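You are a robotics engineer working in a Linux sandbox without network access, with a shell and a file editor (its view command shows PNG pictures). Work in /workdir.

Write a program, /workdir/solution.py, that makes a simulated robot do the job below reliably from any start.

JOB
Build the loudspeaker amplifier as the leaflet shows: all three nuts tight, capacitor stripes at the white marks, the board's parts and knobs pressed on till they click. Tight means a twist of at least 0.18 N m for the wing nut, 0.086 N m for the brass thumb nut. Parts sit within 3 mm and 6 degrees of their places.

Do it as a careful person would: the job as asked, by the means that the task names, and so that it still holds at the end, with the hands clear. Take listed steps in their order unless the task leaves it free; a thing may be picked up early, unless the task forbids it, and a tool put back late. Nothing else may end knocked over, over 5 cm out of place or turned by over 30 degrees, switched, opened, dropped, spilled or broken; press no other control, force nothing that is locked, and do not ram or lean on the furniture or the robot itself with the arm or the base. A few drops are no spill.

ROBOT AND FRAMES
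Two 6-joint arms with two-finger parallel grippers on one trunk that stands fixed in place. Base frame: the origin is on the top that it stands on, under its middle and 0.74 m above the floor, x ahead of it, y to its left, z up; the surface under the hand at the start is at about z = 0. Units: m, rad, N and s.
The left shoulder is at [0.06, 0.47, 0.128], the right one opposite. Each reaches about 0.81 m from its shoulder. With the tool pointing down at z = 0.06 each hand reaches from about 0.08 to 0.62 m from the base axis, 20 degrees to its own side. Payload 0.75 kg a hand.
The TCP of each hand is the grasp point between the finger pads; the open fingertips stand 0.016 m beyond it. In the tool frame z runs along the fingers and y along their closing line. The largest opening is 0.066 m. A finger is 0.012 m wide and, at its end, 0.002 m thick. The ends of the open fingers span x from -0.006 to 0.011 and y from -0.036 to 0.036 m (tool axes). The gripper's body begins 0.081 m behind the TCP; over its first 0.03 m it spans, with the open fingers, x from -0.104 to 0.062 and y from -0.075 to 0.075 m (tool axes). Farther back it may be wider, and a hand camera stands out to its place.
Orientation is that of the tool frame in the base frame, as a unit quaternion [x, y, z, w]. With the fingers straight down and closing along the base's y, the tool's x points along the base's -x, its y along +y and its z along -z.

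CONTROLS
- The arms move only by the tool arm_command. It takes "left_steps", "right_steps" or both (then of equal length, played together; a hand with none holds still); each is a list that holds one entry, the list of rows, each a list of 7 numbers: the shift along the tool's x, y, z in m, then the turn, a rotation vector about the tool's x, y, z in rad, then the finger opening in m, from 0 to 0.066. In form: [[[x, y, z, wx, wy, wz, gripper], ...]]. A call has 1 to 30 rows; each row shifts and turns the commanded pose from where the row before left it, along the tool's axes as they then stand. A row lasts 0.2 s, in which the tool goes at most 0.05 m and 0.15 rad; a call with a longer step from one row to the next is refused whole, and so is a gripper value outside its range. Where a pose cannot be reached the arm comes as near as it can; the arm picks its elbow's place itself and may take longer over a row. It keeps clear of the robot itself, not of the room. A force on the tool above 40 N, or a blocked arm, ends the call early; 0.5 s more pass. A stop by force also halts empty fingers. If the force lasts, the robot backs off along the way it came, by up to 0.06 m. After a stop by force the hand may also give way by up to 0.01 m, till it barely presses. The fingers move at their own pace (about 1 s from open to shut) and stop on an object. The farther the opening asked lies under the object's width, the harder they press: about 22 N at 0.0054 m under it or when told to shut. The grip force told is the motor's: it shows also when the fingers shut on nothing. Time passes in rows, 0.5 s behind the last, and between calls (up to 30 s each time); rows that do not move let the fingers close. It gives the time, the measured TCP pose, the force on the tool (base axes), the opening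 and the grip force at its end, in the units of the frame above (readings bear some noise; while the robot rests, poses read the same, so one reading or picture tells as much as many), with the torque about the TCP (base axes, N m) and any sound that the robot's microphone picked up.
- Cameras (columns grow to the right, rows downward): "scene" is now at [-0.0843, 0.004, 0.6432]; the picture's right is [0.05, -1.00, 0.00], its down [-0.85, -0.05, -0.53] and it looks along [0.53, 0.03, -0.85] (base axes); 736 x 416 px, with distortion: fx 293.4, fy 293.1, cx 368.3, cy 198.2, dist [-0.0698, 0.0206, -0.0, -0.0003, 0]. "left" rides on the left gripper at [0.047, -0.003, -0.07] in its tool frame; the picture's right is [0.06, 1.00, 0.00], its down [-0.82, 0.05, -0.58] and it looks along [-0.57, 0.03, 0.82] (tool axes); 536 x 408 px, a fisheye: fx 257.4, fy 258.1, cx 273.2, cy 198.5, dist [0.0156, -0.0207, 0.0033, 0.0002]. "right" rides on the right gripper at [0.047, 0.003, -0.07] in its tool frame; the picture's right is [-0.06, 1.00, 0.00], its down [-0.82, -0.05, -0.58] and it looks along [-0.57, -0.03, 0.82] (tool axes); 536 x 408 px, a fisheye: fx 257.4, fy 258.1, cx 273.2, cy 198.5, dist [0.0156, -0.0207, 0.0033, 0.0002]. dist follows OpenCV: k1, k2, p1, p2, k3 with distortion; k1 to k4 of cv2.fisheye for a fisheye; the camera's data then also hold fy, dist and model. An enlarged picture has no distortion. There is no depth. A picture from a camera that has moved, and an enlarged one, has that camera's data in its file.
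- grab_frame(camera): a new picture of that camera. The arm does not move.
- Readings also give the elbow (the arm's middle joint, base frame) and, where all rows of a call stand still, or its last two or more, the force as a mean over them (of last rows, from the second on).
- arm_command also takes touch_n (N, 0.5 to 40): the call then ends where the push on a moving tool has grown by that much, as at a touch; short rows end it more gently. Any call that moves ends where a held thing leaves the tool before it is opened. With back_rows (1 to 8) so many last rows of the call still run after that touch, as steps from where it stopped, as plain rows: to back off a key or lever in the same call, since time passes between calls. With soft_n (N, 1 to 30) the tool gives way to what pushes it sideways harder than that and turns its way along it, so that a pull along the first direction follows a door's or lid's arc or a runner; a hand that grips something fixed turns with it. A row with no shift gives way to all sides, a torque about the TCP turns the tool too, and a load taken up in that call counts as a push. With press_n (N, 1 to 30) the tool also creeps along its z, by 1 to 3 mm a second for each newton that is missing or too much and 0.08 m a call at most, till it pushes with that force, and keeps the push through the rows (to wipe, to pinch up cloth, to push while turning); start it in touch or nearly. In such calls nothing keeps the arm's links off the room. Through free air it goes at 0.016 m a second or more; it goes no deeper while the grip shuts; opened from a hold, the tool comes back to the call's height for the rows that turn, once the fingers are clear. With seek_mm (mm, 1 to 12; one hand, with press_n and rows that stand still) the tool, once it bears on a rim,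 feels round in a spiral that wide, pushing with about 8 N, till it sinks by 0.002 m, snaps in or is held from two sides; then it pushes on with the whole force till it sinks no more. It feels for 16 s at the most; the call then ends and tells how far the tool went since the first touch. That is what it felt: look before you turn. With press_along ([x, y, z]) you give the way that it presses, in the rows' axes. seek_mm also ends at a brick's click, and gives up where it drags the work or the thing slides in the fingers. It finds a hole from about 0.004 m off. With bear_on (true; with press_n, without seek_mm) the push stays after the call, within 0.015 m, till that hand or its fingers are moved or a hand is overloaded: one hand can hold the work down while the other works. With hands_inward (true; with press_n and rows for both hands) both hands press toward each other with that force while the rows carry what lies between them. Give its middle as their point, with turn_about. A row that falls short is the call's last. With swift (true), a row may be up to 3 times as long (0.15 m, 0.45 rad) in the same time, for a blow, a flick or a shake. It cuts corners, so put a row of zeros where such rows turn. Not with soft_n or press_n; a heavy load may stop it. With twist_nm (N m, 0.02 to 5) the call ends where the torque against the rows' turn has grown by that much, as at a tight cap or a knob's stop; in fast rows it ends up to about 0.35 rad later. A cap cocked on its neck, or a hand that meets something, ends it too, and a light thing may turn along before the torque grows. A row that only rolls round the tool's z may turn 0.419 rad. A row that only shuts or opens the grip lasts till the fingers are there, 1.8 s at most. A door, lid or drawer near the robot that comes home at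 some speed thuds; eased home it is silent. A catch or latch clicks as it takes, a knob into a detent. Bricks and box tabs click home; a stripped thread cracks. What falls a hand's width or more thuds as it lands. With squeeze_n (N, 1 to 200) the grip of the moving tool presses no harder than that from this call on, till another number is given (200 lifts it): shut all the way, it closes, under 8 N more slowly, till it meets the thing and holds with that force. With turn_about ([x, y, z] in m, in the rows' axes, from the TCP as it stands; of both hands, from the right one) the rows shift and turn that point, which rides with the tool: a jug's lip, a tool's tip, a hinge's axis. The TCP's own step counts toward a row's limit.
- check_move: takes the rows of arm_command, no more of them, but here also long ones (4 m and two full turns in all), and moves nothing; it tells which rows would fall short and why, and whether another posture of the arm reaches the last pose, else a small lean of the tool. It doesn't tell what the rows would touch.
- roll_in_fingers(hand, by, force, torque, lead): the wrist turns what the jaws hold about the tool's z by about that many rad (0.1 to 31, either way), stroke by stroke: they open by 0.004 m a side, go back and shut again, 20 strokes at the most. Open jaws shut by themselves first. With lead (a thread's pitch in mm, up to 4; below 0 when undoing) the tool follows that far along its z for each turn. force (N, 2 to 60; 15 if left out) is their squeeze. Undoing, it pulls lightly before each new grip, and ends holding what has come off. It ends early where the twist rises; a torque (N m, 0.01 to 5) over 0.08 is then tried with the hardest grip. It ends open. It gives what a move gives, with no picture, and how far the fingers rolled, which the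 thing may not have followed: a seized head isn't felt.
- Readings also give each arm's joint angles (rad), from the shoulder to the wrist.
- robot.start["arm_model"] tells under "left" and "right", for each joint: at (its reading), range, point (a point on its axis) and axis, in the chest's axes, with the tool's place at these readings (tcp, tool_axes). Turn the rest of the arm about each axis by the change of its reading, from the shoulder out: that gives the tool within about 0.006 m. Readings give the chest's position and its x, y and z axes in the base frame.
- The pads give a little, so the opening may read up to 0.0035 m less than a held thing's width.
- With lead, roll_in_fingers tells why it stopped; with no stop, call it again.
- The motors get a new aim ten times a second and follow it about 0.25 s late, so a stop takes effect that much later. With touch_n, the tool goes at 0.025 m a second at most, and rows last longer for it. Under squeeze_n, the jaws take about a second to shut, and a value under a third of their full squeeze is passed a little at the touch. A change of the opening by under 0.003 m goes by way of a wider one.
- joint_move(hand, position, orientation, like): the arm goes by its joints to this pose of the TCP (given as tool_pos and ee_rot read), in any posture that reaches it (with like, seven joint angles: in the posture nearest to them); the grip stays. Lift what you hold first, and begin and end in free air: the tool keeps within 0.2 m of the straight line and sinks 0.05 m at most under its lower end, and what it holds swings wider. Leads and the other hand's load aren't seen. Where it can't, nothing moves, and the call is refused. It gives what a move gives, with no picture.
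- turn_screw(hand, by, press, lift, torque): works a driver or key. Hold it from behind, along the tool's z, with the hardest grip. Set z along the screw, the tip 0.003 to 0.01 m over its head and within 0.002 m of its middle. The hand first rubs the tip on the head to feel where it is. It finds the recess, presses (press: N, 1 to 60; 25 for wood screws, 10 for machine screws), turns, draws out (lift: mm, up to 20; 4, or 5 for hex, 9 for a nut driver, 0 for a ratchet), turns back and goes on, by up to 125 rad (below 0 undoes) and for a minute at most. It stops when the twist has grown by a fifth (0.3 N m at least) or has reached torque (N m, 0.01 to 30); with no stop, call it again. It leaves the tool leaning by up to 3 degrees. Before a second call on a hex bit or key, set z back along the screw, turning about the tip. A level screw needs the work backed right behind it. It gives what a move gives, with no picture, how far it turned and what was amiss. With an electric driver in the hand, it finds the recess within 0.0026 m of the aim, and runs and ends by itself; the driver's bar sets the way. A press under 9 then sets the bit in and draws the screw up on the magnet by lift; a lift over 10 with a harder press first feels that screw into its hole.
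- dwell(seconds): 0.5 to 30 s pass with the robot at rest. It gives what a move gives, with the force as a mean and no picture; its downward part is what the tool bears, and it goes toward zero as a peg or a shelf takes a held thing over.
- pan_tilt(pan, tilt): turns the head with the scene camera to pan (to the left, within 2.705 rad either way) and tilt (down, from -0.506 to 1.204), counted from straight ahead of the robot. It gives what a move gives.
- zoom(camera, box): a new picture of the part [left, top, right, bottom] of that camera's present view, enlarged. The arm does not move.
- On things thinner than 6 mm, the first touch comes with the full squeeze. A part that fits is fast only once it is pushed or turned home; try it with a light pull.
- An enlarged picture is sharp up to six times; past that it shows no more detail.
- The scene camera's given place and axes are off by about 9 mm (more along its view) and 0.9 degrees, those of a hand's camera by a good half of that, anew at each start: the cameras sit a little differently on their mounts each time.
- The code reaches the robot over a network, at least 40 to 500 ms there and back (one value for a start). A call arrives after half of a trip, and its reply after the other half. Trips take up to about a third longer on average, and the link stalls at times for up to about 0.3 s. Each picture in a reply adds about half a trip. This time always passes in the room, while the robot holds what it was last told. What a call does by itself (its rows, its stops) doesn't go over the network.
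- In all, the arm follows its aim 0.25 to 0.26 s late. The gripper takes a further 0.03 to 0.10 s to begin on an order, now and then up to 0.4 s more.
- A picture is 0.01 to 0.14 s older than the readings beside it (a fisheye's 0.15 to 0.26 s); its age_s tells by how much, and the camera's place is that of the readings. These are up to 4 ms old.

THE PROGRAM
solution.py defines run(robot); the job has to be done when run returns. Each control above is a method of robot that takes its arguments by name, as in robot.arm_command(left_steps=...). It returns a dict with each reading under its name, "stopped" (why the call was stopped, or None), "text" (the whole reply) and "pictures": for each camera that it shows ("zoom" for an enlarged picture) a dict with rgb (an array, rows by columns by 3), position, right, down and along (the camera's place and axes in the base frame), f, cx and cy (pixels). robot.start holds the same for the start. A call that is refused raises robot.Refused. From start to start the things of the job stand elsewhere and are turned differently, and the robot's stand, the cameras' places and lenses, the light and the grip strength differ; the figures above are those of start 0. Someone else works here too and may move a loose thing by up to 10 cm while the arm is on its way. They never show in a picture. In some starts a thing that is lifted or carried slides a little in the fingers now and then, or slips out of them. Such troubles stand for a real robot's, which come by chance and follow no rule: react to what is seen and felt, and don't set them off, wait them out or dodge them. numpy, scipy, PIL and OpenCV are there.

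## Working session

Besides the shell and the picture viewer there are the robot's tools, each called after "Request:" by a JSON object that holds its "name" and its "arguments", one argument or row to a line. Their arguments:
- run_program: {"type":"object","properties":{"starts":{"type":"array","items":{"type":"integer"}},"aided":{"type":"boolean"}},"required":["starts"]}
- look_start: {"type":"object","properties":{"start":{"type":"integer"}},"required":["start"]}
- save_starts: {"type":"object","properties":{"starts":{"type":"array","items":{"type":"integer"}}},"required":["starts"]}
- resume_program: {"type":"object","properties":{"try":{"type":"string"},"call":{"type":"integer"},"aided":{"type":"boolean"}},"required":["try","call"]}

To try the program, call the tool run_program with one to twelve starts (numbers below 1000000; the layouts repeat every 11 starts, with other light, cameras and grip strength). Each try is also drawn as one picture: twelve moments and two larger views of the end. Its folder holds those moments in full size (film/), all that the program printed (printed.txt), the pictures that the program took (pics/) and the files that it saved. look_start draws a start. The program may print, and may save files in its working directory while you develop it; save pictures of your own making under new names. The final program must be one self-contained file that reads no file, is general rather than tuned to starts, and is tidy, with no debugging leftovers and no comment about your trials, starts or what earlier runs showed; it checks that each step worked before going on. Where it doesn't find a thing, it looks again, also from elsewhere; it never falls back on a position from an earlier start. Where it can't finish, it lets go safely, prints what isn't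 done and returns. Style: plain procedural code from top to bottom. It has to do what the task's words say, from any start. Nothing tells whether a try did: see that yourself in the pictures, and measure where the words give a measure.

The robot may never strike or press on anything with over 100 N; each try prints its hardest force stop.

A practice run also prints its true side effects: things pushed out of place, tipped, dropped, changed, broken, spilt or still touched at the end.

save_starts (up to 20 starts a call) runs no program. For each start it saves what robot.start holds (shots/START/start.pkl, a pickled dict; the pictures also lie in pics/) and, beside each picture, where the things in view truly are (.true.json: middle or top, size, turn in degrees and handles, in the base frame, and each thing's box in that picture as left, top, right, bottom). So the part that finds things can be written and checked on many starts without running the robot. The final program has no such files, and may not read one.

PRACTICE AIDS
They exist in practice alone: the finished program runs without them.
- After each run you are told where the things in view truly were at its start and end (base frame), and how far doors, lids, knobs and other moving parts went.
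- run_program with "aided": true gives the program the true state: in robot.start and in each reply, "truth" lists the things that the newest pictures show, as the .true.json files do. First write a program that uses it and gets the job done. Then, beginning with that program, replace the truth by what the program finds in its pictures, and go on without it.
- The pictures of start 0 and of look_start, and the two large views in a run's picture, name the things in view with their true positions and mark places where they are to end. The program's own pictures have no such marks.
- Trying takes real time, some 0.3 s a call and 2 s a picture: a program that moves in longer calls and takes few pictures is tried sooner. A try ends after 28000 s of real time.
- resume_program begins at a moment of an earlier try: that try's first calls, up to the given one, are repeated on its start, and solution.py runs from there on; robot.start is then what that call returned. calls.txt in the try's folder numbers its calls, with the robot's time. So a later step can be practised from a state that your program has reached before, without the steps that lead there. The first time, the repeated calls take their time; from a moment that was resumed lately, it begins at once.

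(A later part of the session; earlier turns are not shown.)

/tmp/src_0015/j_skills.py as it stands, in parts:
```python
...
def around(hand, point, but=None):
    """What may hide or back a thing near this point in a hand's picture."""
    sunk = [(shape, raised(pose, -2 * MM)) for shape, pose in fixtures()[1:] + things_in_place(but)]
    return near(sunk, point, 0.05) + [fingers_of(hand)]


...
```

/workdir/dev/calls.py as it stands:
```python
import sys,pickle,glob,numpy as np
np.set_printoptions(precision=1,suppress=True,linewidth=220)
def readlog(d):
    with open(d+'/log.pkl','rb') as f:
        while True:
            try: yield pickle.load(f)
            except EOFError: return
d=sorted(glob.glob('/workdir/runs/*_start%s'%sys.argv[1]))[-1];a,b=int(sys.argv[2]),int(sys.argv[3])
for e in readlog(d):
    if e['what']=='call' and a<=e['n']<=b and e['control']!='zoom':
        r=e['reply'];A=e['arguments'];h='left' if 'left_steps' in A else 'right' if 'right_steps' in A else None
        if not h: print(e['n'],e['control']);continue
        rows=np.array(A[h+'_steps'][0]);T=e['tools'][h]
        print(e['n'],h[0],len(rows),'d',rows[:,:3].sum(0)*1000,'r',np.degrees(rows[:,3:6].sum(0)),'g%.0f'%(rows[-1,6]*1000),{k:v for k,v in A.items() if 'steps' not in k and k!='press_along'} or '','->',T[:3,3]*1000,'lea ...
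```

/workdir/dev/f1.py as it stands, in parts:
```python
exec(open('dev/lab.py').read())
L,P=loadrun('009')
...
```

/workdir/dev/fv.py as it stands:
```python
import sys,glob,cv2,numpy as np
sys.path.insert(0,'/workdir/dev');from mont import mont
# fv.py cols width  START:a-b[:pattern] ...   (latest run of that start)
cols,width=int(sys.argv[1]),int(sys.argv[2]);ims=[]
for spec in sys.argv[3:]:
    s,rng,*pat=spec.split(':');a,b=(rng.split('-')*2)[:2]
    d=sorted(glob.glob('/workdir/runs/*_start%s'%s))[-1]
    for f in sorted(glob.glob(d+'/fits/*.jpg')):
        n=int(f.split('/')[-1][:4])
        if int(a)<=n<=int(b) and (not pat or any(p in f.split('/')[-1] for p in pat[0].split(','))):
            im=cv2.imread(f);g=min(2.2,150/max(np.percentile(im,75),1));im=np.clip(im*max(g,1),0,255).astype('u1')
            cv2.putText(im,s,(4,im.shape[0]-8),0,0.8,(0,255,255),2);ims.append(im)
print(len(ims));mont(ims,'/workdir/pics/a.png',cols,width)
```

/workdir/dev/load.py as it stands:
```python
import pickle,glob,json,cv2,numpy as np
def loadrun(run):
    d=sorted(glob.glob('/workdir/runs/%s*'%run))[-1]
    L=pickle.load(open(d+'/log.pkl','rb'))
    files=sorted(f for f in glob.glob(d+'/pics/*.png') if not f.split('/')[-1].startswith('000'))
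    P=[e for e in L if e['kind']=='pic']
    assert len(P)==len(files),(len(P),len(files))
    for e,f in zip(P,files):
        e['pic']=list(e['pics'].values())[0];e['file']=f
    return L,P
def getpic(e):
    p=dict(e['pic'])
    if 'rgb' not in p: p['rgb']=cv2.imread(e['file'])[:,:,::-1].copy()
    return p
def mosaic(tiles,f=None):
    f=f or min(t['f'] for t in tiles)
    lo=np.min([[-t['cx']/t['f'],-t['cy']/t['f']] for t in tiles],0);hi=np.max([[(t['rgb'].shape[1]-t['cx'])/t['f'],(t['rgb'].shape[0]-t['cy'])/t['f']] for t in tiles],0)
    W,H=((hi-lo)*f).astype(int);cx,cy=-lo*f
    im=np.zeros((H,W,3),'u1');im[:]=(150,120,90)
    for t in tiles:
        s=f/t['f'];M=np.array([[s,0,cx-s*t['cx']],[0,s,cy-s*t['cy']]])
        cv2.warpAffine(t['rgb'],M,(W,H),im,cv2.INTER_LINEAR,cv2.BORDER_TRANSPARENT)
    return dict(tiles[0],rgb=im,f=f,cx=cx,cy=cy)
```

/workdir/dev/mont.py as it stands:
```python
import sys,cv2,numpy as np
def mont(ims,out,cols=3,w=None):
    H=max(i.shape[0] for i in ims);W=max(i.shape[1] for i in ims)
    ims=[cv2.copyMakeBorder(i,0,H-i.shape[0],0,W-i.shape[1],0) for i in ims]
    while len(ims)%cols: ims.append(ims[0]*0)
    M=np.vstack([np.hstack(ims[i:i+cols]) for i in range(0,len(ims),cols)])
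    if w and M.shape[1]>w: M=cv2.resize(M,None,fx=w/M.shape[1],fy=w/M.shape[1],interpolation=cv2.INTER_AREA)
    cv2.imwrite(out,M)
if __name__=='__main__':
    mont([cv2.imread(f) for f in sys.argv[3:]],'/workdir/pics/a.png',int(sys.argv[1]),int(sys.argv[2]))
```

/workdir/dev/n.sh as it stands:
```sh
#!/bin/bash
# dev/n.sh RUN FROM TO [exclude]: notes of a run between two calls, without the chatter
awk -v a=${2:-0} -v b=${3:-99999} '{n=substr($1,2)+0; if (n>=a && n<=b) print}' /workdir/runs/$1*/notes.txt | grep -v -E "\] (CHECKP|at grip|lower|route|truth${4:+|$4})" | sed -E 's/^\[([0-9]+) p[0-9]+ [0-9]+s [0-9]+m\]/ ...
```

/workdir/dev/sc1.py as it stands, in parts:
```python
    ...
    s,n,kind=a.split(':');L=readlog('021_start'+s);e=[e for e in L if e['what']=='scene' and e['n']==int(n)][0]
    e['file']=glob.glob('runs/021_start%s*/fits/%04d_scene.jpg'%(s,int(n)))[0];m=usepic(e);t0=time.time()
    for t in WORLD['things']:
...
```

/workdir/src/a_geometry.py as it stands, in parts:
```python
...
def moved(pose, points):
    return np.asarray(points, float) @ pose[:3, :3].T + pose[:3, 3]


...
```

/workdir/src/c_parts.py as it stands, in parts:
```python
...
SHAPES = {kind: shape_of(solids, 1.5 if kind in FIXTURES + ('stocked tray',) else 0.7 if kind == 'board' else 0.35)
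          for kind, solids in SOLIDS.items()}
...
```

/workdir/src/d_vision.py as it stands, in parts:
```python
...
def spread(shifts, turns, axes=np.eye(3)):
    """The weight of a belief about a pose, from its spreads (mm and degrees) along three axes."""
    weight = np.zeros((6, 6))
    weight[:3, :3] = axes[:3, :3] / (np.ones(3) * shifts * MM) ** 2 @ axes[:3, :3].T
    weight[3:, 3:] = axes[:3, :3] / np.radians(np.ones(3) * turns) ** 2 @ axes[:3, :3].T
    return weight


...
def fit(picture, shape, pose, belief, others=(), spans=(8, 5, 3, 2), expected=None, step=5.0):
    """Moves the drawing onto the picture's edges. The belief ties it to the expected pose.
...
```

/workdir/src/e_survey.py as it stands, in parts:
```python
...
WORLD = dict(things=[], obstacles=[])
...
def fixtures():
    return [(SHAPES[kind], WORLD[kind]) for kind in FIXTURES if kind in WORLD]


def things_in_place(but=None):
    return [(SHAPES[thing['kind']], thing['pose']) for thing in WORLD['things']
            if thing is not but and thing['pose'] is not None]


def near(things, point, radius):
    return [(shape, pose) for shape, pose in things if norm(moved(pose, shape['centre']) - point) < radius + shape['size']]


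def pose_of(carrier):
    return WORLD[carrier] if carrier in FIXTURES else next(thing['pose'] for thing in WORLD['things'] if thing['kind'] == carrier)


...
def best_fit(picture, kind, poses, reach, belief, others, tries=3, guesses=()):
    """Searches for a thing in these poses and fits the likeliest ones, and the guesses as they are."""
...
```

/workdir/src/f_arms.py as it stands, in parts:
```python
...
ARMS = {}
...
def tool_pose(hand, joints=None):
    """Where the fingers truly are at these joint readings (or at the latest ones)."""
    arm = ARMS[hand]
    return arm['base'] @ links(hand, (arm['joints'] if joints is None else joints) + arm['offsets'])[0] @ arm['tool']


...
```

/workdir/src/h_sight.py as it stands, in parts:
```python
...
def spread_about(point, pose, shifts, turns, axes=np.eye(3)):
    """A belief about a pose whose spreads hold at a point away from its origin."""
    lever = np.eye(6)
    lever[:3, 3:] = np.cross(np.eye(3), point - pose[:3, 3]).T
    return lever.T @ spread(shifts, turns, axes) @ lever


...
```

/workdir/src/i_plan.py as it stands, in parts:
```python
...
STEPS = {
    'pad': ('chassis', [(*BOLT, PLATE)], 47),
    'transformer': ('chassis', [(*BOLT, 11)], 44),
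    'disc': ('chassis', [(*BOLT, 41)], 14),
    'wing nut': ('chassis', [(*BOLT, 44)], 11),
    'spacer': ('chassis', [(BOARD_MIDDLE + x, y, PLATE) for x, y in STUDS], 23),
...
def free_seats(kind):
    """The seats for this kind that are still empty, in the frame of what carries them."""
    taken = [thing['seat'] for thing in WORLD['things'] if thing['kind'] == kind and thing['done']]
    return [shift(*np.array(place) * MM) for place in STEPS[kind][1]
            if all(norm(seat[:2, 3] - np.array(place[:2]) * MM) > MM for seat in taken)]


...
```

View /workdir/pics/a.png

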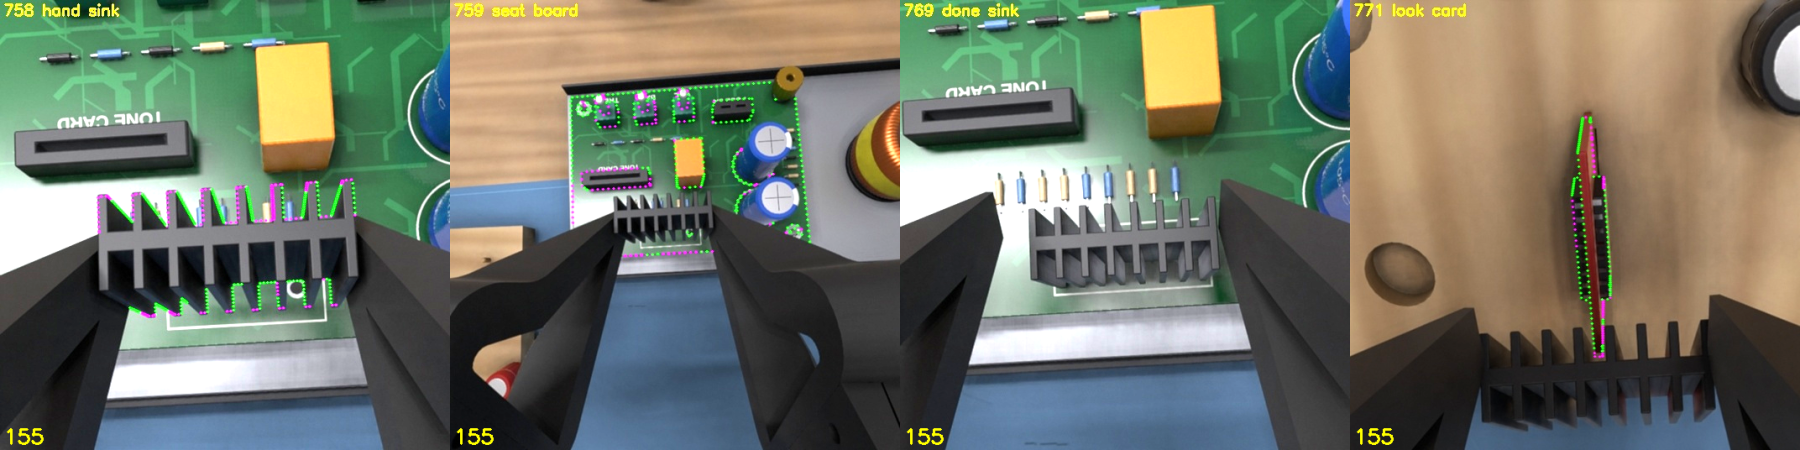

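```bash
cd /workdir; python3 dev/calls.py 149 362 378 | cut -c1-200; W=150 dev/n.sh 025_start149 355 378 "regrip|fixture|slid" | tail -32; grep -h -o "heard: [a-z ,]*" runs/02*/notes.txt | sort | uniq -c
```

```text
364 l 17 d [ 231.9  350.3 -237.8] r [ -1.    3.  -73.8] g18  -> [283.  431.1 307.3] lean1 w17.9 F [ 6.  -2.6  5.2]  
365 r 19 d [141.  203.2  97.1] r [ -8.9 -59.4  20.5] g30  -> [ 180.3 -246.8   45.9] lean56 w30.2 F [-0.7  2.9  5.6]  
367 r 2 d [ 5.4 -2.6  2.8] r [ 0.8 -1.1  1.3] g21  -> [ 180.2 -249.6   38.3] lean57 w20.9 F [0.4 2.1 3.9]  
368 r 5 d [9.2 6.9 3.4] r [-0.6  0.6  0.4] g21  -> [ 176.8 -248.    29.3] lean56 w20.9 F [ 0.2 -6.2  3.9]  
369 r 5 d [ 4.4 -7.3  5.9] r [ 1.  -1.1 -0.5] g21  -> [ 178.9 -250.2   22.1] lean57 w20.9 F [-0.3  2.8  4.1]  
370 r 4 d [6.2 4.2 3. ] r [-0.6  0.3  0.6] g21  -> [ 178.6 -251.5   16.8] lean57 w20.9 F [-3.9 -9.5 17.6]  
371 r 1 d [0.7 1.8 0.7] r [-0.5 -0.1  0.3] g21  -> [ 178.5 -251.4   16.8] lean58 w20.9 F [ -9.1 -12.1  24.9]  
372 r 1 d [0.6 1.7 0.7] r [-0.5 -0.1  0.2] g21  -> [ 178.4 -250.    16.8] lean58 w23.8 F [-16.5 -10.8  25.6]  
373 r 1 d [0.9 0.5 0.7] r [-0.1 -0.1  0.7] g21  -> [ 178.2 -250.    16.9] lean58 w23.8 F [-0.7  5.3 -1.8] stopped in row 1 (right hand): the force on the to 
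374 r 1 d [1.  2.  0.3] r [-0.   0.1 -0. ] g21  -> [ 178.3 -250.3   16.9] lean58 w20.8 F [ 1.8 -4.4  4.2]  
375 r 2 d [0. 0. 0.] r [0. 0. 0.] g30  -> [ 178.2 -250.    16.9] lean58 w29.9 F [ 0.  -3.7  3.8]  
376 r 8 d [-25.9   1.4 -16.7] r [0.  0.4 0.6] g30  -> [ 177.8 -248.6   44.7] lean58 w29.8 F [ 1.3 -0.7 -9.2]  
377 r 17 d [-161.6 -212.5  -83.6] r [ 10.5  59.5 -24.3] g30  -> [ 281.8 -432.3  307.5] lean1 w29.8 F [ 1.   0.  -6.2]  
355 sink 14.3 13.5
355 sunk [0.51 -0.39 14.29]
356 sink 6.29 5.29
357 sink 0.474 -0.711
358 sink 0.0236 -2
362 seat chassis 0.627 0.64 232 [-0.06 -0.11 0.22 -0.4 -0.14 -0.08]
363 look spacer 0.344 0.888 [-0.56 -0.79 -0.28 20.4 11.76 -77.94]
363 SEATED spacer 0.344 1.01 0.771 0.357 1 []
363 MOVE spacer right 1.43 seat [0.37 -0.02 0.01] lean 35 w 0.012 None
366 look spacer 0.628 1 [1.25 0.71 -0.64 3.14 -14.16 -15.68]
373 TROUBLE spacer stopped in row 1 (right hand): the force on the tool passed its limit at 42 N (the readings are from after the stop); the commanded
      2 heard: pop
    308 heard: snap
```

```bash
cd /workdir; W=140 dev/n.sh 025_start148 400 480 "regrip|fixture|route|lower|slid.*\] $" | head -80
```

```text
400 in hand spacer still 0.449 [-1.62 -0.08 -0.64] CHOSEN
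400 in hand spacer slid 0.447 [-0.74 -1.4 -0.87] 
402 in hand spacer still 0.343 [0.04 -0.04 -1.75] CHOSEN
402 in hand spacer slid 0.363 [0.05 -0.17 -8.07] 
403 seat chassis 0.803 0.803 239 [-0.51 0.32 0.22 1.72 -0.2 1.29]
408 offered [-0.11 0.32 19.39 2.4 -2.66 -3.28]
409 sink 15.1 13.5
409 sunk [2.02 0.35 15.08]
410 sink 7.37 6.08
411 sink 1.77 0.0791
412 sink -0.0369 -2
416 seat chassis 0.781 0.781 231 [0.31 -0.31 0.24 1.52 -0.15 0.12]
417 look spacer 0.501 0.903 [0.44 0.45 0.86 48.01 -30.11 9.26]
417 SEATED spacer 0.501 1.98 0.217 0.359 1 []
417 MOVE spacer right 0.0195 seat [0.15 0.09 0.01] lean 5 w 0.012 None
419 look spacer 0.00705 1 [9.01 2.12 0. -2.49 0.47 -0.57]
420 find spacer 5 [0.0, 0.5, 0.0, 0.0, 0.0, 0.0, 0.0, 0.02, 0.01, 0.07]
420 second look 0.0189 [(0.5, array([-27., -4., -0., -9., 8., -425.]))]
420 REPLAN [-17.97 -1.96 -0. -17.24 11.61 -0.28]
420 MOVE spacer right 0.0194 seat [0.15 0.09 0.01] lean 5 w 0.012 None
422 look spacer 0.234 1 [0.91 -0.98 -0.22 -2.14 -24.25 -40.64]
423 find spacer 1 [0.53, 0.0]
423 second look 0.455 [(0.53, array([-1., 0., 0., 38., 33., -1029.]))]
428 shut 10.8 12 [-0.97 0.98 -1.22 4.83 0.55 -3.05]
430 in hand spacer still 0.174 [-0.13 0. -0.15] CHOSEN
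430 in hand spacer slid 0.185 [-0.31 0.3 1. ] 
432 in hand spacer still 0.235 [-0.05 0.02 0.88] CHOSEN
432 in hand spacer slid 0.231 [-0.02 0.02 3.39] 
433 seat chassis 0.883 0.883 179 [-0.03 0.21 -0.37 -0.21 1.02 0.93]
437 blocked 1 -4.7
442 blocked 1 -3.59
442 offered [0.45 2.21 25.09 24.22 2.89 1.03]
443 sink 17.1 16.1
444 sink 12.1 13.5
444 sunk [1.59 0.32 12.09]
445 sink 0.996 3.09
446 sink 0.805 -2
451 seat chassis 0.821 0.821 139 [-0.73 -3.86 -0.63 -0.19 0.26 16.96]
452 look spacer 0.179 0.824 [2.93 7.36 -0.03 -19.43 55.41 -10.19]
452 SEATED spacer 0.179 13.7 1.09 0.446 1 []
452 NOT FAST spacer
452 MOVE spacer left 1.74e-05 seat [0.15 0.09 0.01] lean 0 w 0.012 None
456 look spacer 0.147 1 [1.01 8.51 0.3 25.01 -131.96 -0.01]
457 find spacer 1 [0.6]
457 second look 0.267 [(0.6, array([-0., -7., -7., -1232., -1180., -1656.]))]
457 REPLAN [0.74 1.34 -7.03 -1523.82 456.65 0.31]
457 MOVE spacer right 0.155 seat [0.28 0.09 0.01] lean 10 w 0.012 None
460 look spacer 0.633 1 [0.03 0.63 0.26 28.44 -0.46 -52.5 ]
465 shut 11 12 [1.69 0.07 -0.94 -2.96 -0.57 -1.24]
467 in hand spacer still 0.413 [-0.18 -0.06 2.99] CHOSEN
467 in hand spacer slid 0.411 [0.01 -0.4 3.65] 
469 in hand spacer still 0.371 [0.11 -0.11 2.46] CHOSEN
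469 in hand spacer slid 0.379 [0.18 -0.23 3.35] 
470 seat chassis 0.826 0.826 290 [-0.32 -0.6 0.07 -0.34 0.76 0.49]
476 offered [0.62 0.14 25.2 -2.52 -5.39 -3.59]
477 sink 19.2 17.5
477 sunk [1.16 0.9 19.21]
478 sink 9.51 10.2
479 sink 5.71 4.21
480 sink 0.212 -2
```

```bash
cd /workdir; python3 dev/calls.py 148 431 450 | cut -c1-180; python3 dev/fv.py 4 1800 148:430-460; W=140 dev/n.sh 025_start148 481 560 "regrip|fixture|route|lower|slid|sink|still" | head -50
```

```text
431 r 19 d [-160.7  330.1    8.4] r [ -4.6   0.2 -15.7] g0  -> [152.2  93.7  67.7] lean5 w10.8 F [-1.5 -5.9  0.7]  
434 r 1 d [-0.1 -3.1 -7.5] r [-0.3 -1.3 -0.1] g0  -> [152.3  92.9  64.3] lean5 w10.8 F [ 3.9 19.4  1. ]  
435 r 4 d [ 2.4  0.1 15.6] r [-0.2  0.5 -0.1] g0  -> [154.1  91.1  52.6] lean5 w10.8 F [ 2.3 15.8  0.5]  
436 r 1 d [-2.8  2.9 -2.1] r [-0.4 -0.7 -0.2] g0  -> [153.   91.9  52.2] lean5 w10.8 F [-0.7 -2.1 -1.5]  
437 r 3 d [ 3.6  0.4 14.4] r [-0.   1.   0.5] g0  -> [152.7  92.6  52.3] lean5 w10.8 F [-1.  -6.5  6.1]  
438 r 3 d [ 0.2 -0.4  4. ] r [ 0.1 -0.1 -0.6] g0  -> [153.4  95.8  51.1] lean6 w10.6 F [ 3.  10.4  9.5]  
439 r 2 d [ 4.1 -0.2  3.4] r [0.1 1.1 0.5] g0  -> [153.5  95.8  51. ] lean6 w10.8 F [1.1 6.  9.6]  
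440 r 2 d [2.9 0.5 3.4] r [-0.1  0.7 -0.6] g0  -> [153.4  95.5  51.1] lean6 w10.8 F [ 1.7 10.6 12.8]  
441 r 2 d [ 2.6 -0.6  3.5] r [0.2 0.6 0.4] g0  -> [153.3  95.1  51.2] lean6 w10.8 F [ 3.2 18.9 14.7]  
442 r 2 d [1.7 0.  3.6] r [0.  0.4 0. ] g0  -> [153.1  94.7  51.2] lean6 w11.0 F [ 2.9 10.5 15.2]  
443 r 6 d [0.4 0.2 8.9] r [-0.  -0.2 -0.2] g0  -> [153.1  95.5  43.1] lean6 w11.1 F [ 3.1 16.6 14.6]  
444 r 3 d [ 0.2 -0.8  2.6] r [-0.1  0.   0. ] g0  -> [152.8  94.2  38.2] lean6 w11.0 F [ 2.7 14.5 13.4]  
445 r 6 d [ 1.7  1.2 10.2] r [ 0.2  0.3 -0.2] g0  -> [152.5  89.8  27. ] lean5 w10.7 F [ 0.5 -0.2 15.5]  
446 r 4 d [-3.5  2.3  1.1] r [-0.2 -0.8  0.1] g0  -> [152.6  90.   26.8] lean5 w10.8 F [ -2.  -12.6  18.1]  
447 r 1 d [ 4.1 -3.1 -8.9] r [ 0.2  0.8 -0.2] g0  -> [152.6  89.9  26.9] lean5 w10.7 F [ 2.6 14.7  9.2]  
448 r 2 d [0. 0. 0.] r [0. 0. 0.] g18  -> [153.   90.   26.8] lean5 w18.7 F [1.  5.1 1.4]  
449 r 8 d [ -6.   -1.  -39.6] r [ 0.  -1.1  0. ] g18  -> [150.8  78.7  36.9] lean5 w18.7 F [ 1.7  2.9 -6.3]  
450 r 14 d [-10.8   2.4  -1.4] r [0.4 1.  0.5] g18  -> [152.4  93.4  58.7] lean5 w18.7 F [ -2.8 -16.2   0.8]  
8
484 seat chassis 0.677 0.677 249 [0.28 -0. 0.1 -0.13 0.43 -1.06]
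485 look spacer 0.407 0.844 [0.13 0.68 0.97 74.89 -48.06 43.44]
485 SEATED spacer 0.407 1.89 0.26 0.489 1 []
485 MOVE spacer left 1.36 seat [0.15 0.09 0.01] lean 45 w 0.012 None
489 look spacer 0.432 0.96 [0.6 0.49 -0.08 -41.91 15.02 -13.09]
490 find spacer 3 [0.16, 0.6, 0.6]
490 second look 0.582 [(0.6, array([-3., -11., 0., -2121., 566., -2187.]))]
496 shut 11 12 [-0.6 -1.13 0.16 -3.52 -18.79 -2.75]
498 in hand spacer still 0.496 [0.34 0. -0.49] CHOSEN
498 in hand spacer slid 0.482 [0.41 -0.16 -0.85] 
500 in hand spacer still 0.331 [0.05 0.02 0.63] CHOSEN
500 in hand spacer slid 0.329 [0.04 0.04 1.52] 
500 in hand spacer slid 0.332 [0.03 0.07 1.61] 
501 seat chassis 0.729 0.729 341 [-0.1 0.44 0.07 0.24 0.25 2.85]
506 offered [-0.53 0.06 21.44 -3.53 4.71 -1.84]
507 sunk [-0.07 0.09 13.17]
514 seat chassis 0.713 0.713 318 [-0.17 0.13 0.3 0.29 0.33 -0.55]
515 look spacer 0.31 0.929 [-0.49 0.27 -0.17 8.37 33.91 1.09]
515 SEATED spacer 0.31 0.173 0.156 0.835 1 []
515 MOVE board left 0.021 seat [0.22 0.04 0.02] lean 0 w 0.0217 None
518 seat chassis 0.751 0.754 263 [-0.55 -0.48 -0.2 0.2 -0.81 -0.68]
520 look board 0.379 0.921 [0.09 0.32 0.05 -1.5 3.82 0.53]
525 shut 21.3 21.7 [0.29 0.26 0.02 0.83 -1.84 6.28]
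527 in hand board still 0.476 [-0.25 -0.32 1.07] CHOSEN
527 in hand board slid 0.482 [-0.25 -0.67 -3.2 ] 
529 in hand board still 0.427 [-0.03 -0.15 -1.86] CHOSEN
529 in hand board slid 0.432 [-0.02 -0.3 -3.34] 
534 offered [0.05 -0.32 13.38 0.74 -2.72 1.35]
535 sunk [-0.17 0.69 5.88]
540 seat chassis 0.604 0.698 294 [0.35 -0.08 -0.3 0.3 -0.91 -1.24]
541 look board 0.429 0.898 [-0.41 -0.82 1.14 4.09 1.83 -0.07]
541 SEATED board 0.429 -0.247 0.737 0.351 1 []
541 MOVE thumb nut right 0.000453 seat [0.15 -0. 0.02] lean 0 w 0.016 None
544 look thumb nut 0.56 1 [-0.15 -0.08 -0.26 12.34 -3. 46.83]
549 shut 14.7 16 [0.84 -0.91 -0.46 1.83 -4.5 1.18]
551 in hand thumb nut still 0.455 [-1.02 -0.09 -1.61] CHOSEN
551 in hand thumb nut slid 0.462 [-0.78 -0.51 -1.93] 
553 in hand thumb nut still 0.353 [-0.07 -0.06 -0.89] CHOSEN
553 in hand thumb nut slid 0.367 [0.04 -0.31 -2.45] 
554 seat chassis 0.86 0.86 224 [0.64 0.33 0.27 0.39 0.39 1.71]
558 offered [0.3 0.39 11.68 0.66 -0.49 0.56]
559 sunk [-1.06 -0.26 8.19]
559 FUMBLE
```

View /workdir/pics/a.png

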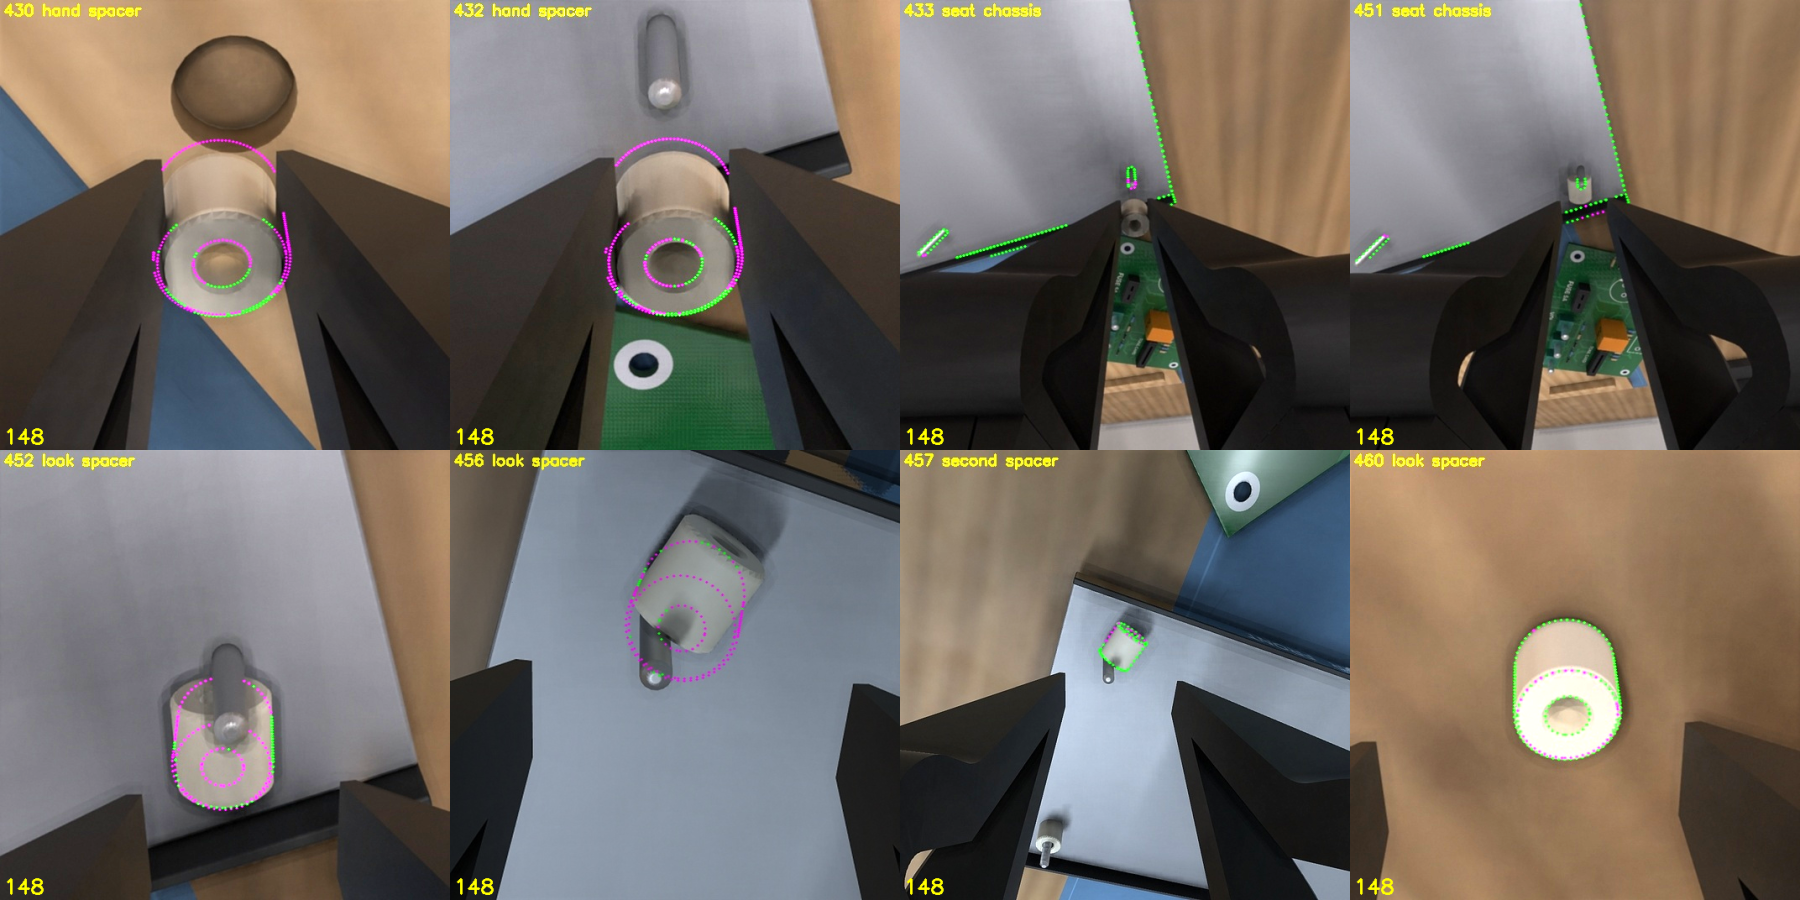

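```bash
cd /workdir; cat > dev/w6.py <<'EOF'
import glob,re,sys,pickle,numpy as np
def readlog(d):
    with open(d+'/log.pkl','rb') as f:
        while True:
            try: yield pickle.load(f)
            except EOFError: return
N=0;allF=[]
for d in sorted(glob.glob('runs/%s_start*'%sys.argv[1])):
    C={e['n']:e for e in readlog(d) if e['what']=='call'};seq=[]
    for l in open(d+'/notes.txt'):
        m=re.match(r'\[(\d+) .*?\] (\S+) (.*)',l)
        if not m or m[2]=='blocked': continue
        if m[2]=='lower':
            e=C[int(m[1])];h='left' if 'left_steps' in e['arguments'] else 'right'
            seq.append((int(m[1]),float(m[3].strip('[] ').split()[2]),e['reply'][h+'_ft_force'][2],np.hypot(*(e['tools'][h][:2,3]-[0.06,0.47 if h=='left' else -0.47]))))
        elif seq:
            N+=1;z=np.array([s[1] for s in seq]);F=np.array([s[2] for s in seq]);allF+=list(F)
            slow=[i for i in range(1,len(z)) if z[i-1]>1.2 and z[i-1]-z[i]<0.25*(z[i-1]-(4.5 if i==1 else 0))]
            if len(slow)>1 or (slow and F[slow].max()>9) or F.max()>14: print(d[-3:],seq[0][0],m[2][:7],'r%.2f'%seq[0][3],'z',z.round(1).tolist(),'F',F.round().astype(int).tolist())
            seq=[]
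print(N,np.percentile(allF,[50,90,99,99.9]))
EOF
python3 dev/w6.py '025' | cut -c1-170
```

```text
146 842 at r0.30 z [11.0, 3.7, 1.8, 1.7, 1.6, 1.6, 1.6] F [4, 4, 10, 13, 20, 21, 25]
148 435 offered r0.57 z [5.1, 4.7, 4.7, 3.5, 3.5, 3.5, 3.6] F [0, -2, 6, 10, 10, 13, 15]
149 368 TROUBLE r0.25 z [13.6, 6.5, 1.3, 1.3, 1.4] F [4, 4, 18, 25, 26]
149 401 at r0.25 z [12.9, 5.5, 1.2, 1.1] F [5, 5, 8, 12]
155 773 at r0.46 z [20.3, 12.9, -8.6, -8.5, -8.7, -8.7, -8.7] F [13, 24, 22, 17, 18, 18, 20]
165 419 at r0.42 z [12.8, 3.9, 1.6, 1.4, 1.3, 1.6, 1.6] F [3, 4, 4, 7, 9, 10, 14]
165 933 at r0.35 z [12.1, 4.5, 1.3, 1.2, 1.2, 1.2, 1.2] F [4, 3, 4, 11, 12, 13, 18]
666 [ 3.9     5.1    10.028  24.5648]
```

```bash
cd /workdir; grep -n "heard: pop" runs/02*/notes.txt | cut -c1-120; python3 dev/w6.py '024' | cut -c1-150 | tail -22; cat > /tmp/v.py <<'EOF'
exec(open('dev/lab.py').read())
import collections
def rl(d):
    with open(d+'/log.pkl','rb') as f:
        while True:
            try: yield pickle.load(f)
            except EOFError: return
A=collections.defaultdict(list);B=collections.defaultdict(list);E=collections.defaultdict(list)
for d in sorted(glob.glob('runs/02[45]_start*')):
    if d.endswith('137'): continue
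    for e in rl(d):
        if e['what']=='scene':
            w,a=e['state'];WORLD.update(w);ARMS.update(a)
            if free_seats('thumb nut'): continue
            pic=dict(e['picture'],rgb=cv2.imread(d+'/fits/%04d_scene.jpg'%e['n'])[:,:,::-1].copy())
            def sc(kind,pose,t):
                return round(fit(pic,SHAPES[kind],pose,spread((2,2,0.7),(2,2,5)),near(things_in_place(t)+fixtures()[1:],pose[:3,3],0.06),(7,5,3,2))['score'],2)
            for t in WORLD['things']:
                if t['done'] and STEPS[t['kind']][0]=='board': A[t['kind']].append(sc(t['kind'],t['pose'],t))
            for k in STEPS:
                if STEPS[k][0]=='board': E[k]+=[sc(k,pose_of('board')@s,None) for s in free_seats(k)]
        elif e['what']=='picture':
            f=glob.glob(d+'/fits/%04d_done_*.jpg'%e['n'])
            if not f: continue
            w,a=e['state'];WORLD.update(w);ARMS.update(a);kind=f[0].split('done_')[1][:-4].replace('_',' ')
            pic=dict(e['picture'],rgb=cv2.imread(f[0])[:,:,::-1].copy())
            t=min((t for t in WORLD['things'] if t['kind']==kind and t['done']),key=lambda t:norm((t['pose']-tool_pose(e['tag']))[:2,3]))
            pose=t['pose'];m=moved(pose,SHAPES[kind]['centre'])
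            B[kind].append(round(best_fit(pic,kind,[pose],0.008,spread_about(m,pose,(6,6,1.2),(3,3,10)),around(e['tag'],m,t),guesses=[pose])['score'],2))
for k in B: print(k,'\n head',sorted(A[k])[:12],len(A[k]),'empty',sorted(E[k])[-4:],'\n hand',sorted(B[k])[:10],len(B[k]))
EOF
python3 /tmp/v.py
```

```text
runs/021_start118/notes.txt:1191:[1306 p333 2161s 86m] SOUND ['heard: pop']
runs/025_start155/notes.txt:698:[770 p144 1446s 52m] SOUND ['heard: pop']
135 869 offered r0.54 z [2.2, 3.0, 3.0, 1.4, -0.0, 0.3, 0.4] F [-6, -2, 2, 4, 4, -1, -1]
145 596 offered r0.56 z [8.0, 1.2, 1.5, 1.4, -1.6, -1.7, -1.2] F [0, -2, 4, 3, 4, -3, -2]
154 652 offered r0.60 z [10.3, 2.3, 1.9, 2.2, -0.9, -0.3, 0.0] F [-2, 3, -3, 2, 4, -5, -5]
770 [3.9    4.9    6.022  9.7898]
capacitor 
 head [0.35, 0.36, 0.37, 0.37, 0.37, 0.37, 0.37, 0.37, 0.38, 0.38, 0.38, 0.39] 67 empty [0.02, 0.03, 0.03, 0.03] 
 hand [0.28, 0.29, 0.31, 0.33, 0.35, 0.35, 0.37, 0.38, 0.39, 0.39] 46
sink 
 head [0.03, 0.48, 0.5, 0.58, 0.61, 0.61, 0.62, 0.62, 0.63, 0.64, 0.64, 0.64] 23 empty [0.06, 0.06, 0.06, 0.06] 
 hand [0.18, 0.24, 0.24, 0.25, 0.26, 0.28, 0.29, 0.3, 0.31, 0.31] 22
card 
 head [0.5, 0.55, 0.58, 0.6, 0.62, 0.64, 0.66, 0.67, 0.69, 0.73, 0.74, 0.74] 17 empty [0.14, 0.14, 0.15, 0.17] 
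 hand [0.23, 0.25, 0.31, 0.42, 0.43, 0.43, 0.44, 0.44, 0.45, 0.45] 23
fuse 
 head [0.69, 0.72, 0.74, 0.74, 0.74, 0.75, 0.75, 0.75, 0.77, 0.77, 0.79] 11 empty [0.0, 0.0, 0.0, 0.0] 
 hand [0.4, 0.47, 0.48, 0.49, 0.49, 0.5, 0.53, 0.54, 0.54, 0.57] 23
red knob 
 head [0.74, 0.76, 0.77] 3 empty [0.01, 0.01, 0.01, 0.02] 
 hand [0.26, 0.37, 0.51, 0.51, 0.52, 0.53, 0.53, 0.53, 0.54, 0.56] 22
black knob 
 head [0.73] 1 empty [0.1, 0.11, 0.12, 0.13] 
 hand [0.43, 0.44, 0.45, 0.48, 0.49, 0.49, 0.5, 0.51, 0.51, 0.52] 46
```

```bash
cd /workdir && ls && wc -l src/*.py && diff -rq src src_b4; cat src/f_arms.py
```

```text
__pycache__
dev
final.py
mk.sh
pics
runs
shots
show_truth.py
solution.py
src
src_b2
src_b3
src_b4
start0
    75 src/a_geometry.py
    88 src/b_shapes.py
   120 src/c_parts.py
   246 src/d_vision.py
   349 src/e_survey.py
   202 src/f_arms.py
   156 src/g_clearance.py
   289 src/h_sight.py
   222 src/i_plan.py
   438 src/j_skills.py
   142 src/k_job.py
  2327 total


# ---------------------------------------------------------------- the arms

SHOULDERS = {'left': np.array([0.06, 0.47, 0.128]), 'right': np.array([0.06, -0.47, 0.128])}
JOINTS_LOW = np.array([-2.6, -1.1, 0.5, -2.0, 0.3, -2.88])
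JOINTS_HIGH = np.array([2.6, 1.17, 2.9, 2.0, 2.14, 2.88])
WIDEST, SHUT = 0.066, 0.0007
ARMS = {}


def turned(axis, angle):
    c, s, zero = np.cos(angle), np.sin(angle), 0 * angle
    rows = [[c, zero, s], [zero, zero + 1, zero], [-s, zero, c]] if axis == 'y' else [[c, -s, zero], [s, c, zero], [zero, zero, zero + 1]]
    return np.moveaxis(np.array(rows), (0, 1), (-2, -1))


def links(hand, joints):
    """The ideal arm's tool pose, and the places of its upper arm's corner, its elbow and its wrist."""
    q = np.moveaxis(joints, -1, 0)
    upper = turned('z', q[0]) @ turned('y', q[1])
    fore = upper @ turned('y', q[2])
    corner = SHOULDERS[hand] + 0.3 * upper[..., 2]
    elbow = corner + 0.0595 * upper[..., 0]
    wrist = elbow + 0.3 * fore[..., 2]
    pose = np.zeros(joints.shape[:-1] + (4, 4))
    pose[..., :3, :3] = fore @ turned('z', q[3]) @ turned('y', q[4]) @ turned('z', q[5])
    pose[..., :3, 3], pose[..., 3, 3] = wrist + 0.2 * pose[..., :3, 2], 1
    return pose, corner, elbow, wrist


def ideal_joints(hand, pose):
    """The ideal arm's joint angles for a tool pose; out of reach, those of the arm stretched towards it."""
    x, y, z = np.moveaxis(pose[..., :3, 3] - 0.2 * pose[..., :3, 2] - SHOULDERS[hand], -1, 0)
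    upper, kink = np.hypot(0.0595, 0.3), np.arctan2(0.0595, 0.3)
    bend = np.arccos(np.clip((x * x + y * y + z * z - upper ** 2 - 0.09) / (0.6 * upper), -1, 1))
    waist = np.arctan2(y, x)
    shoulder = np.arctan2(np.hypot(x, y), z) - np.arctan2(0.3 * np.sin(bend), upper + 0.3 * np.cos(bend)) - kink
    rest = np.swapaxes(turned('z', waist) @ turned('y', shoulder + bend + kink), -1, -2) @ pose[..., :3, :3]
    return np.stack([waist, shoulder, bend + kink, np.arctan2(rest[..., 1, 2], rest[..., 0, 2]),
                     np.arccos(np.clip(rest[..., 2, 2], -1, 1)), np.arctan2(rest[..., 2, 1], -rest[..., 2, 0])], -1)


def tool_pose(hand, joints=None):
    """Where the fingers truly are at these joint readings (or at the latest ones)."""
    arm = ARMS[hand]
    return arm['base'] @ links(hand, (arm['joints'] if joints is None else joints) + arm['offsets'])[0] @ arm['tool']


def joints_for(hand, pose):
    arm = ARMS[hand]
    return ideal_joints(hand, inv(arm['base']) @ pose @ inv(arm['tool'])) - arm['offsets']


def within_limits(hand, joints):
    true = joints + ARMS[hand]['offsets']
    return ((true > JOINTS_LOW) & (true < JOINTS_HIGH)).all(-1)


def read_pose(reply, hand):
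    return frame(Rotation.from_quat(reply[hand + '_ee_rot']).as_matrix(), reply[hand + '_tool_pos'])


def take_readings(reply):
    for hand, arm in ARMS.items():
        if hand + '_tool_pos' in reply:
            arm.update(joints=ideal_joints(hand, read_pose(reply, hand)), width=reply[hand + '_width'])


def call(control, **arguments):
    try:
        reply = getattr(WORLD['robot'], control)(**arguments)
    except WORLD['robot'].Refused as refusal:
        raise RuntimeError(str(refusal))
    take_readings(reply)
    WORLD['clicked'] |= any(sound in str(reply.get('heard')) for sound in ('snap', 'click'))
    note_call(control, arguments, reply)  # DBG
    return reply


def aim_for(hand, joints, way):
    """The pose to command so that joints which sag and drag, having last moved this way, end at these readings."""
    reach = 0.3 * np.sin(joints[1]) + 0.06 * np.cos(joints[1]) + 0.3 * np.sin(joints[1] + joints[2]) - 0.4
    sag = np.array([0, -6 - 60 * reach, 1 + 35 * reach, 0, -2, 0])
    drag = np.array([2.5, 11 + 20 * reach, 7, 2.8, 3.2, 3.2])
    return links(hand, joints + (sag + way * drag) / 1000)[0]


def row_between(start, end, opening):
    step = inv(start) @ end
    return [*map(float, step[:3, 3]), *map(float, rotation_vector(step)), float(opening)]


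def send(hand, rows, **options):
    """Runs rows on one arm, and keeps track of the pose that it is told to hold."""
    arm = ARMS[hand]
    reply = call('arm_command', **{hand + '_steps': [rows]}, **options)
    for row in rows:
        arm['aim'] = arm['aim'] @ frame(rotation(row[3:6]), row[:3])
    if reply['stopped'] or 'press_n' in options:
        arm.update(aim=links(hand, arm['joints'])[0], way=np.zeros(6), loaded=True)
    return reply


def follow(hand, path, rest=0, bearing=False):
    """Moves through joint readings, a row for each, and then rests so many rows. With bearing, it may end against something."""
    arm = ARMS[hand]
    for first in range(0, len(path), 26):
        part = np.vstack([arm['joints'], path[first:first + 26]])
        if not arm['loaded']:
            arm['aim'] = aim_for(hand, part[0], arm['way'])
        aim, rows, arm['loaded'] = arm['aim'], [], bearing
        for index in range(1, len(part)):
            change = part[min(index + 2, len(part) - 1)] - part[max(index - 3, 0)]
            arm['way'] = np.sign(change) * (abs(change) > 0.0005)
            goal = aim_for(hand, part[index], arm['way'])
            rows.append(row_between(aim, goal, arm['opening']))
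            aim = goal
        rows += [row_between(aim, aim, arm['opening'])] * (rest if first + 26 >= len(path) else 0)
        stopped = send(hand, split_rows(rows))['stopped']
        if stopped:
            raise RuntimeError(stopped)


def split_rows(rows):
    """Divides the rows that are longer than a row may be."""
    short = []
    for *step, opening in rows:
        parts = int(max(norm(step[:3]) / 0.049, norm(step[3:]) / 0.149)) + 1
        short += [[value / parts for value in step] + [opening]] * parts
    return short[:30]


def glide(hand, goal, speed=0.05, rest=0, bearing=False):
    """Moves the tool along a straight line."""
    start = tool_pose(hand)
    twist = twist_between(start, goal)
    count = int(max(norm(twist[:3]) / (0.2 * speed), norm(twist[3:]) / 0.1)) + 1
    poses = np.array([nudged(start, twist * (index + 1) / count) for index in range(count)])
    follow(hand, joints_for(hand, poses), rest, bearing)


def by_wrist(hand, joints, point, miss):
    """The readings at which the wrist alone has moved a point of the tool by a miss (x, y and turn about the vertical)."""
    poses = tool_pose(hand, joints + 1e-4 * np.eye(7, 6)[3:])
    slopes = [np.r_[(moved(pose, point) - moved(poses[3], point))[:2], twist_between(poses[3], pose)[5]] for pose in poses[:3]]
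    return joints + np.r_[0, 0, 0, 1e-4 * np.linalg.lstsq(np.transpose(slopes), miss, rcond=0.02)[0]]


def miss_of(pose, goal, point):
    return np.r_[moved(goal, point) - moved(pose, point), twist_between(pose, goal)[5]]


def lower_onto(hand, goal, point, heights, tolerance):
    """Comes down on a pose from these heights, so that a point of the tool (in its frame) ends on its place.

    The large joints stick when they turn back, so they only go down, and the wrist makes up for the miss sideways.
    It stops short where the hand bears on something.
    """
    arm, stuck = ARMS[hand], 0
    glide(hand, raised(goal, heights[0]), 0.025)
    glide(hand, raised(goal, heights[1]), 0.012)
    for index, height in enumerate([*heights[2:], *[0] * 6]):
        miss = miss_of(tool_pose(hand), goal, point)
        note('lower', -miss * 1000)  # DBG
        drop = max(miss[2] + height, -4 * MM if stuck else -1) * (miss[2] + height < -1.2 * MM)
        if index >= len(heights) - 1 and not drop and norm(miss[:2]) < tolerance and abs(miss[3]) < 0.012:
            break
        joints = joints_for(hand, raised(tool_pose(hand), drop))
        joints = by_wrist(hand, joints, point, 0.8 * miss[[0, 1, 3]])
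        follow(hand, np.linspace(arm['joints'], joints, int(-drop / (2 * MM)) + 2)[1:])
        stuck = stuck + 1 if drop < -3.5 * MM and miss_of(tool_pose(hand), goal, point)[2] - miss[2] < -0.2 * drop else 0
        if stuck: note('blocked', stuck, drop * 1000)  # DBG
        if stuck > 1:
            break


def roll(hand, angle, count, **options):
    """Turns the hand about its own axis in so many rows; with no angle, it stands still."""
    return send(hand, [[0.0] * 5 + [float(angle / count), float(ARMS[hand]['opening'])]] * count, **options)


def press(hand, force, count, **options):
    """Pushes straight down with a force (N) for so many rows."""
    return roll(hand, 0, count, press_n=force, press_along=[-float(value) for value in tool_pose(hand)[2, :3]], **options)


def steer(hand, path, **options):
    """Commands joint readings, a row for each, with no allowance for drag; at the present ones, that takes the load off."""
    arm = ARMS[hand]
    aims = [arm['aim']] + [aim_for(hand, joints, 0) for joints in path]
    arm.update(way=np.zeros(6), loaded=True)
    return send(hand, split_rows([row_between(start, end, arm['opening']) for start, end in zip(aims, aims[1:])]), **options)


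def set_grip(hand, opening):
    ARMS[hand]['opening'] = min(opening, WIDEST)
    return roll(hand, 0, 2)


def raised(pose, height):
    return shift(z=height) @ pose
```

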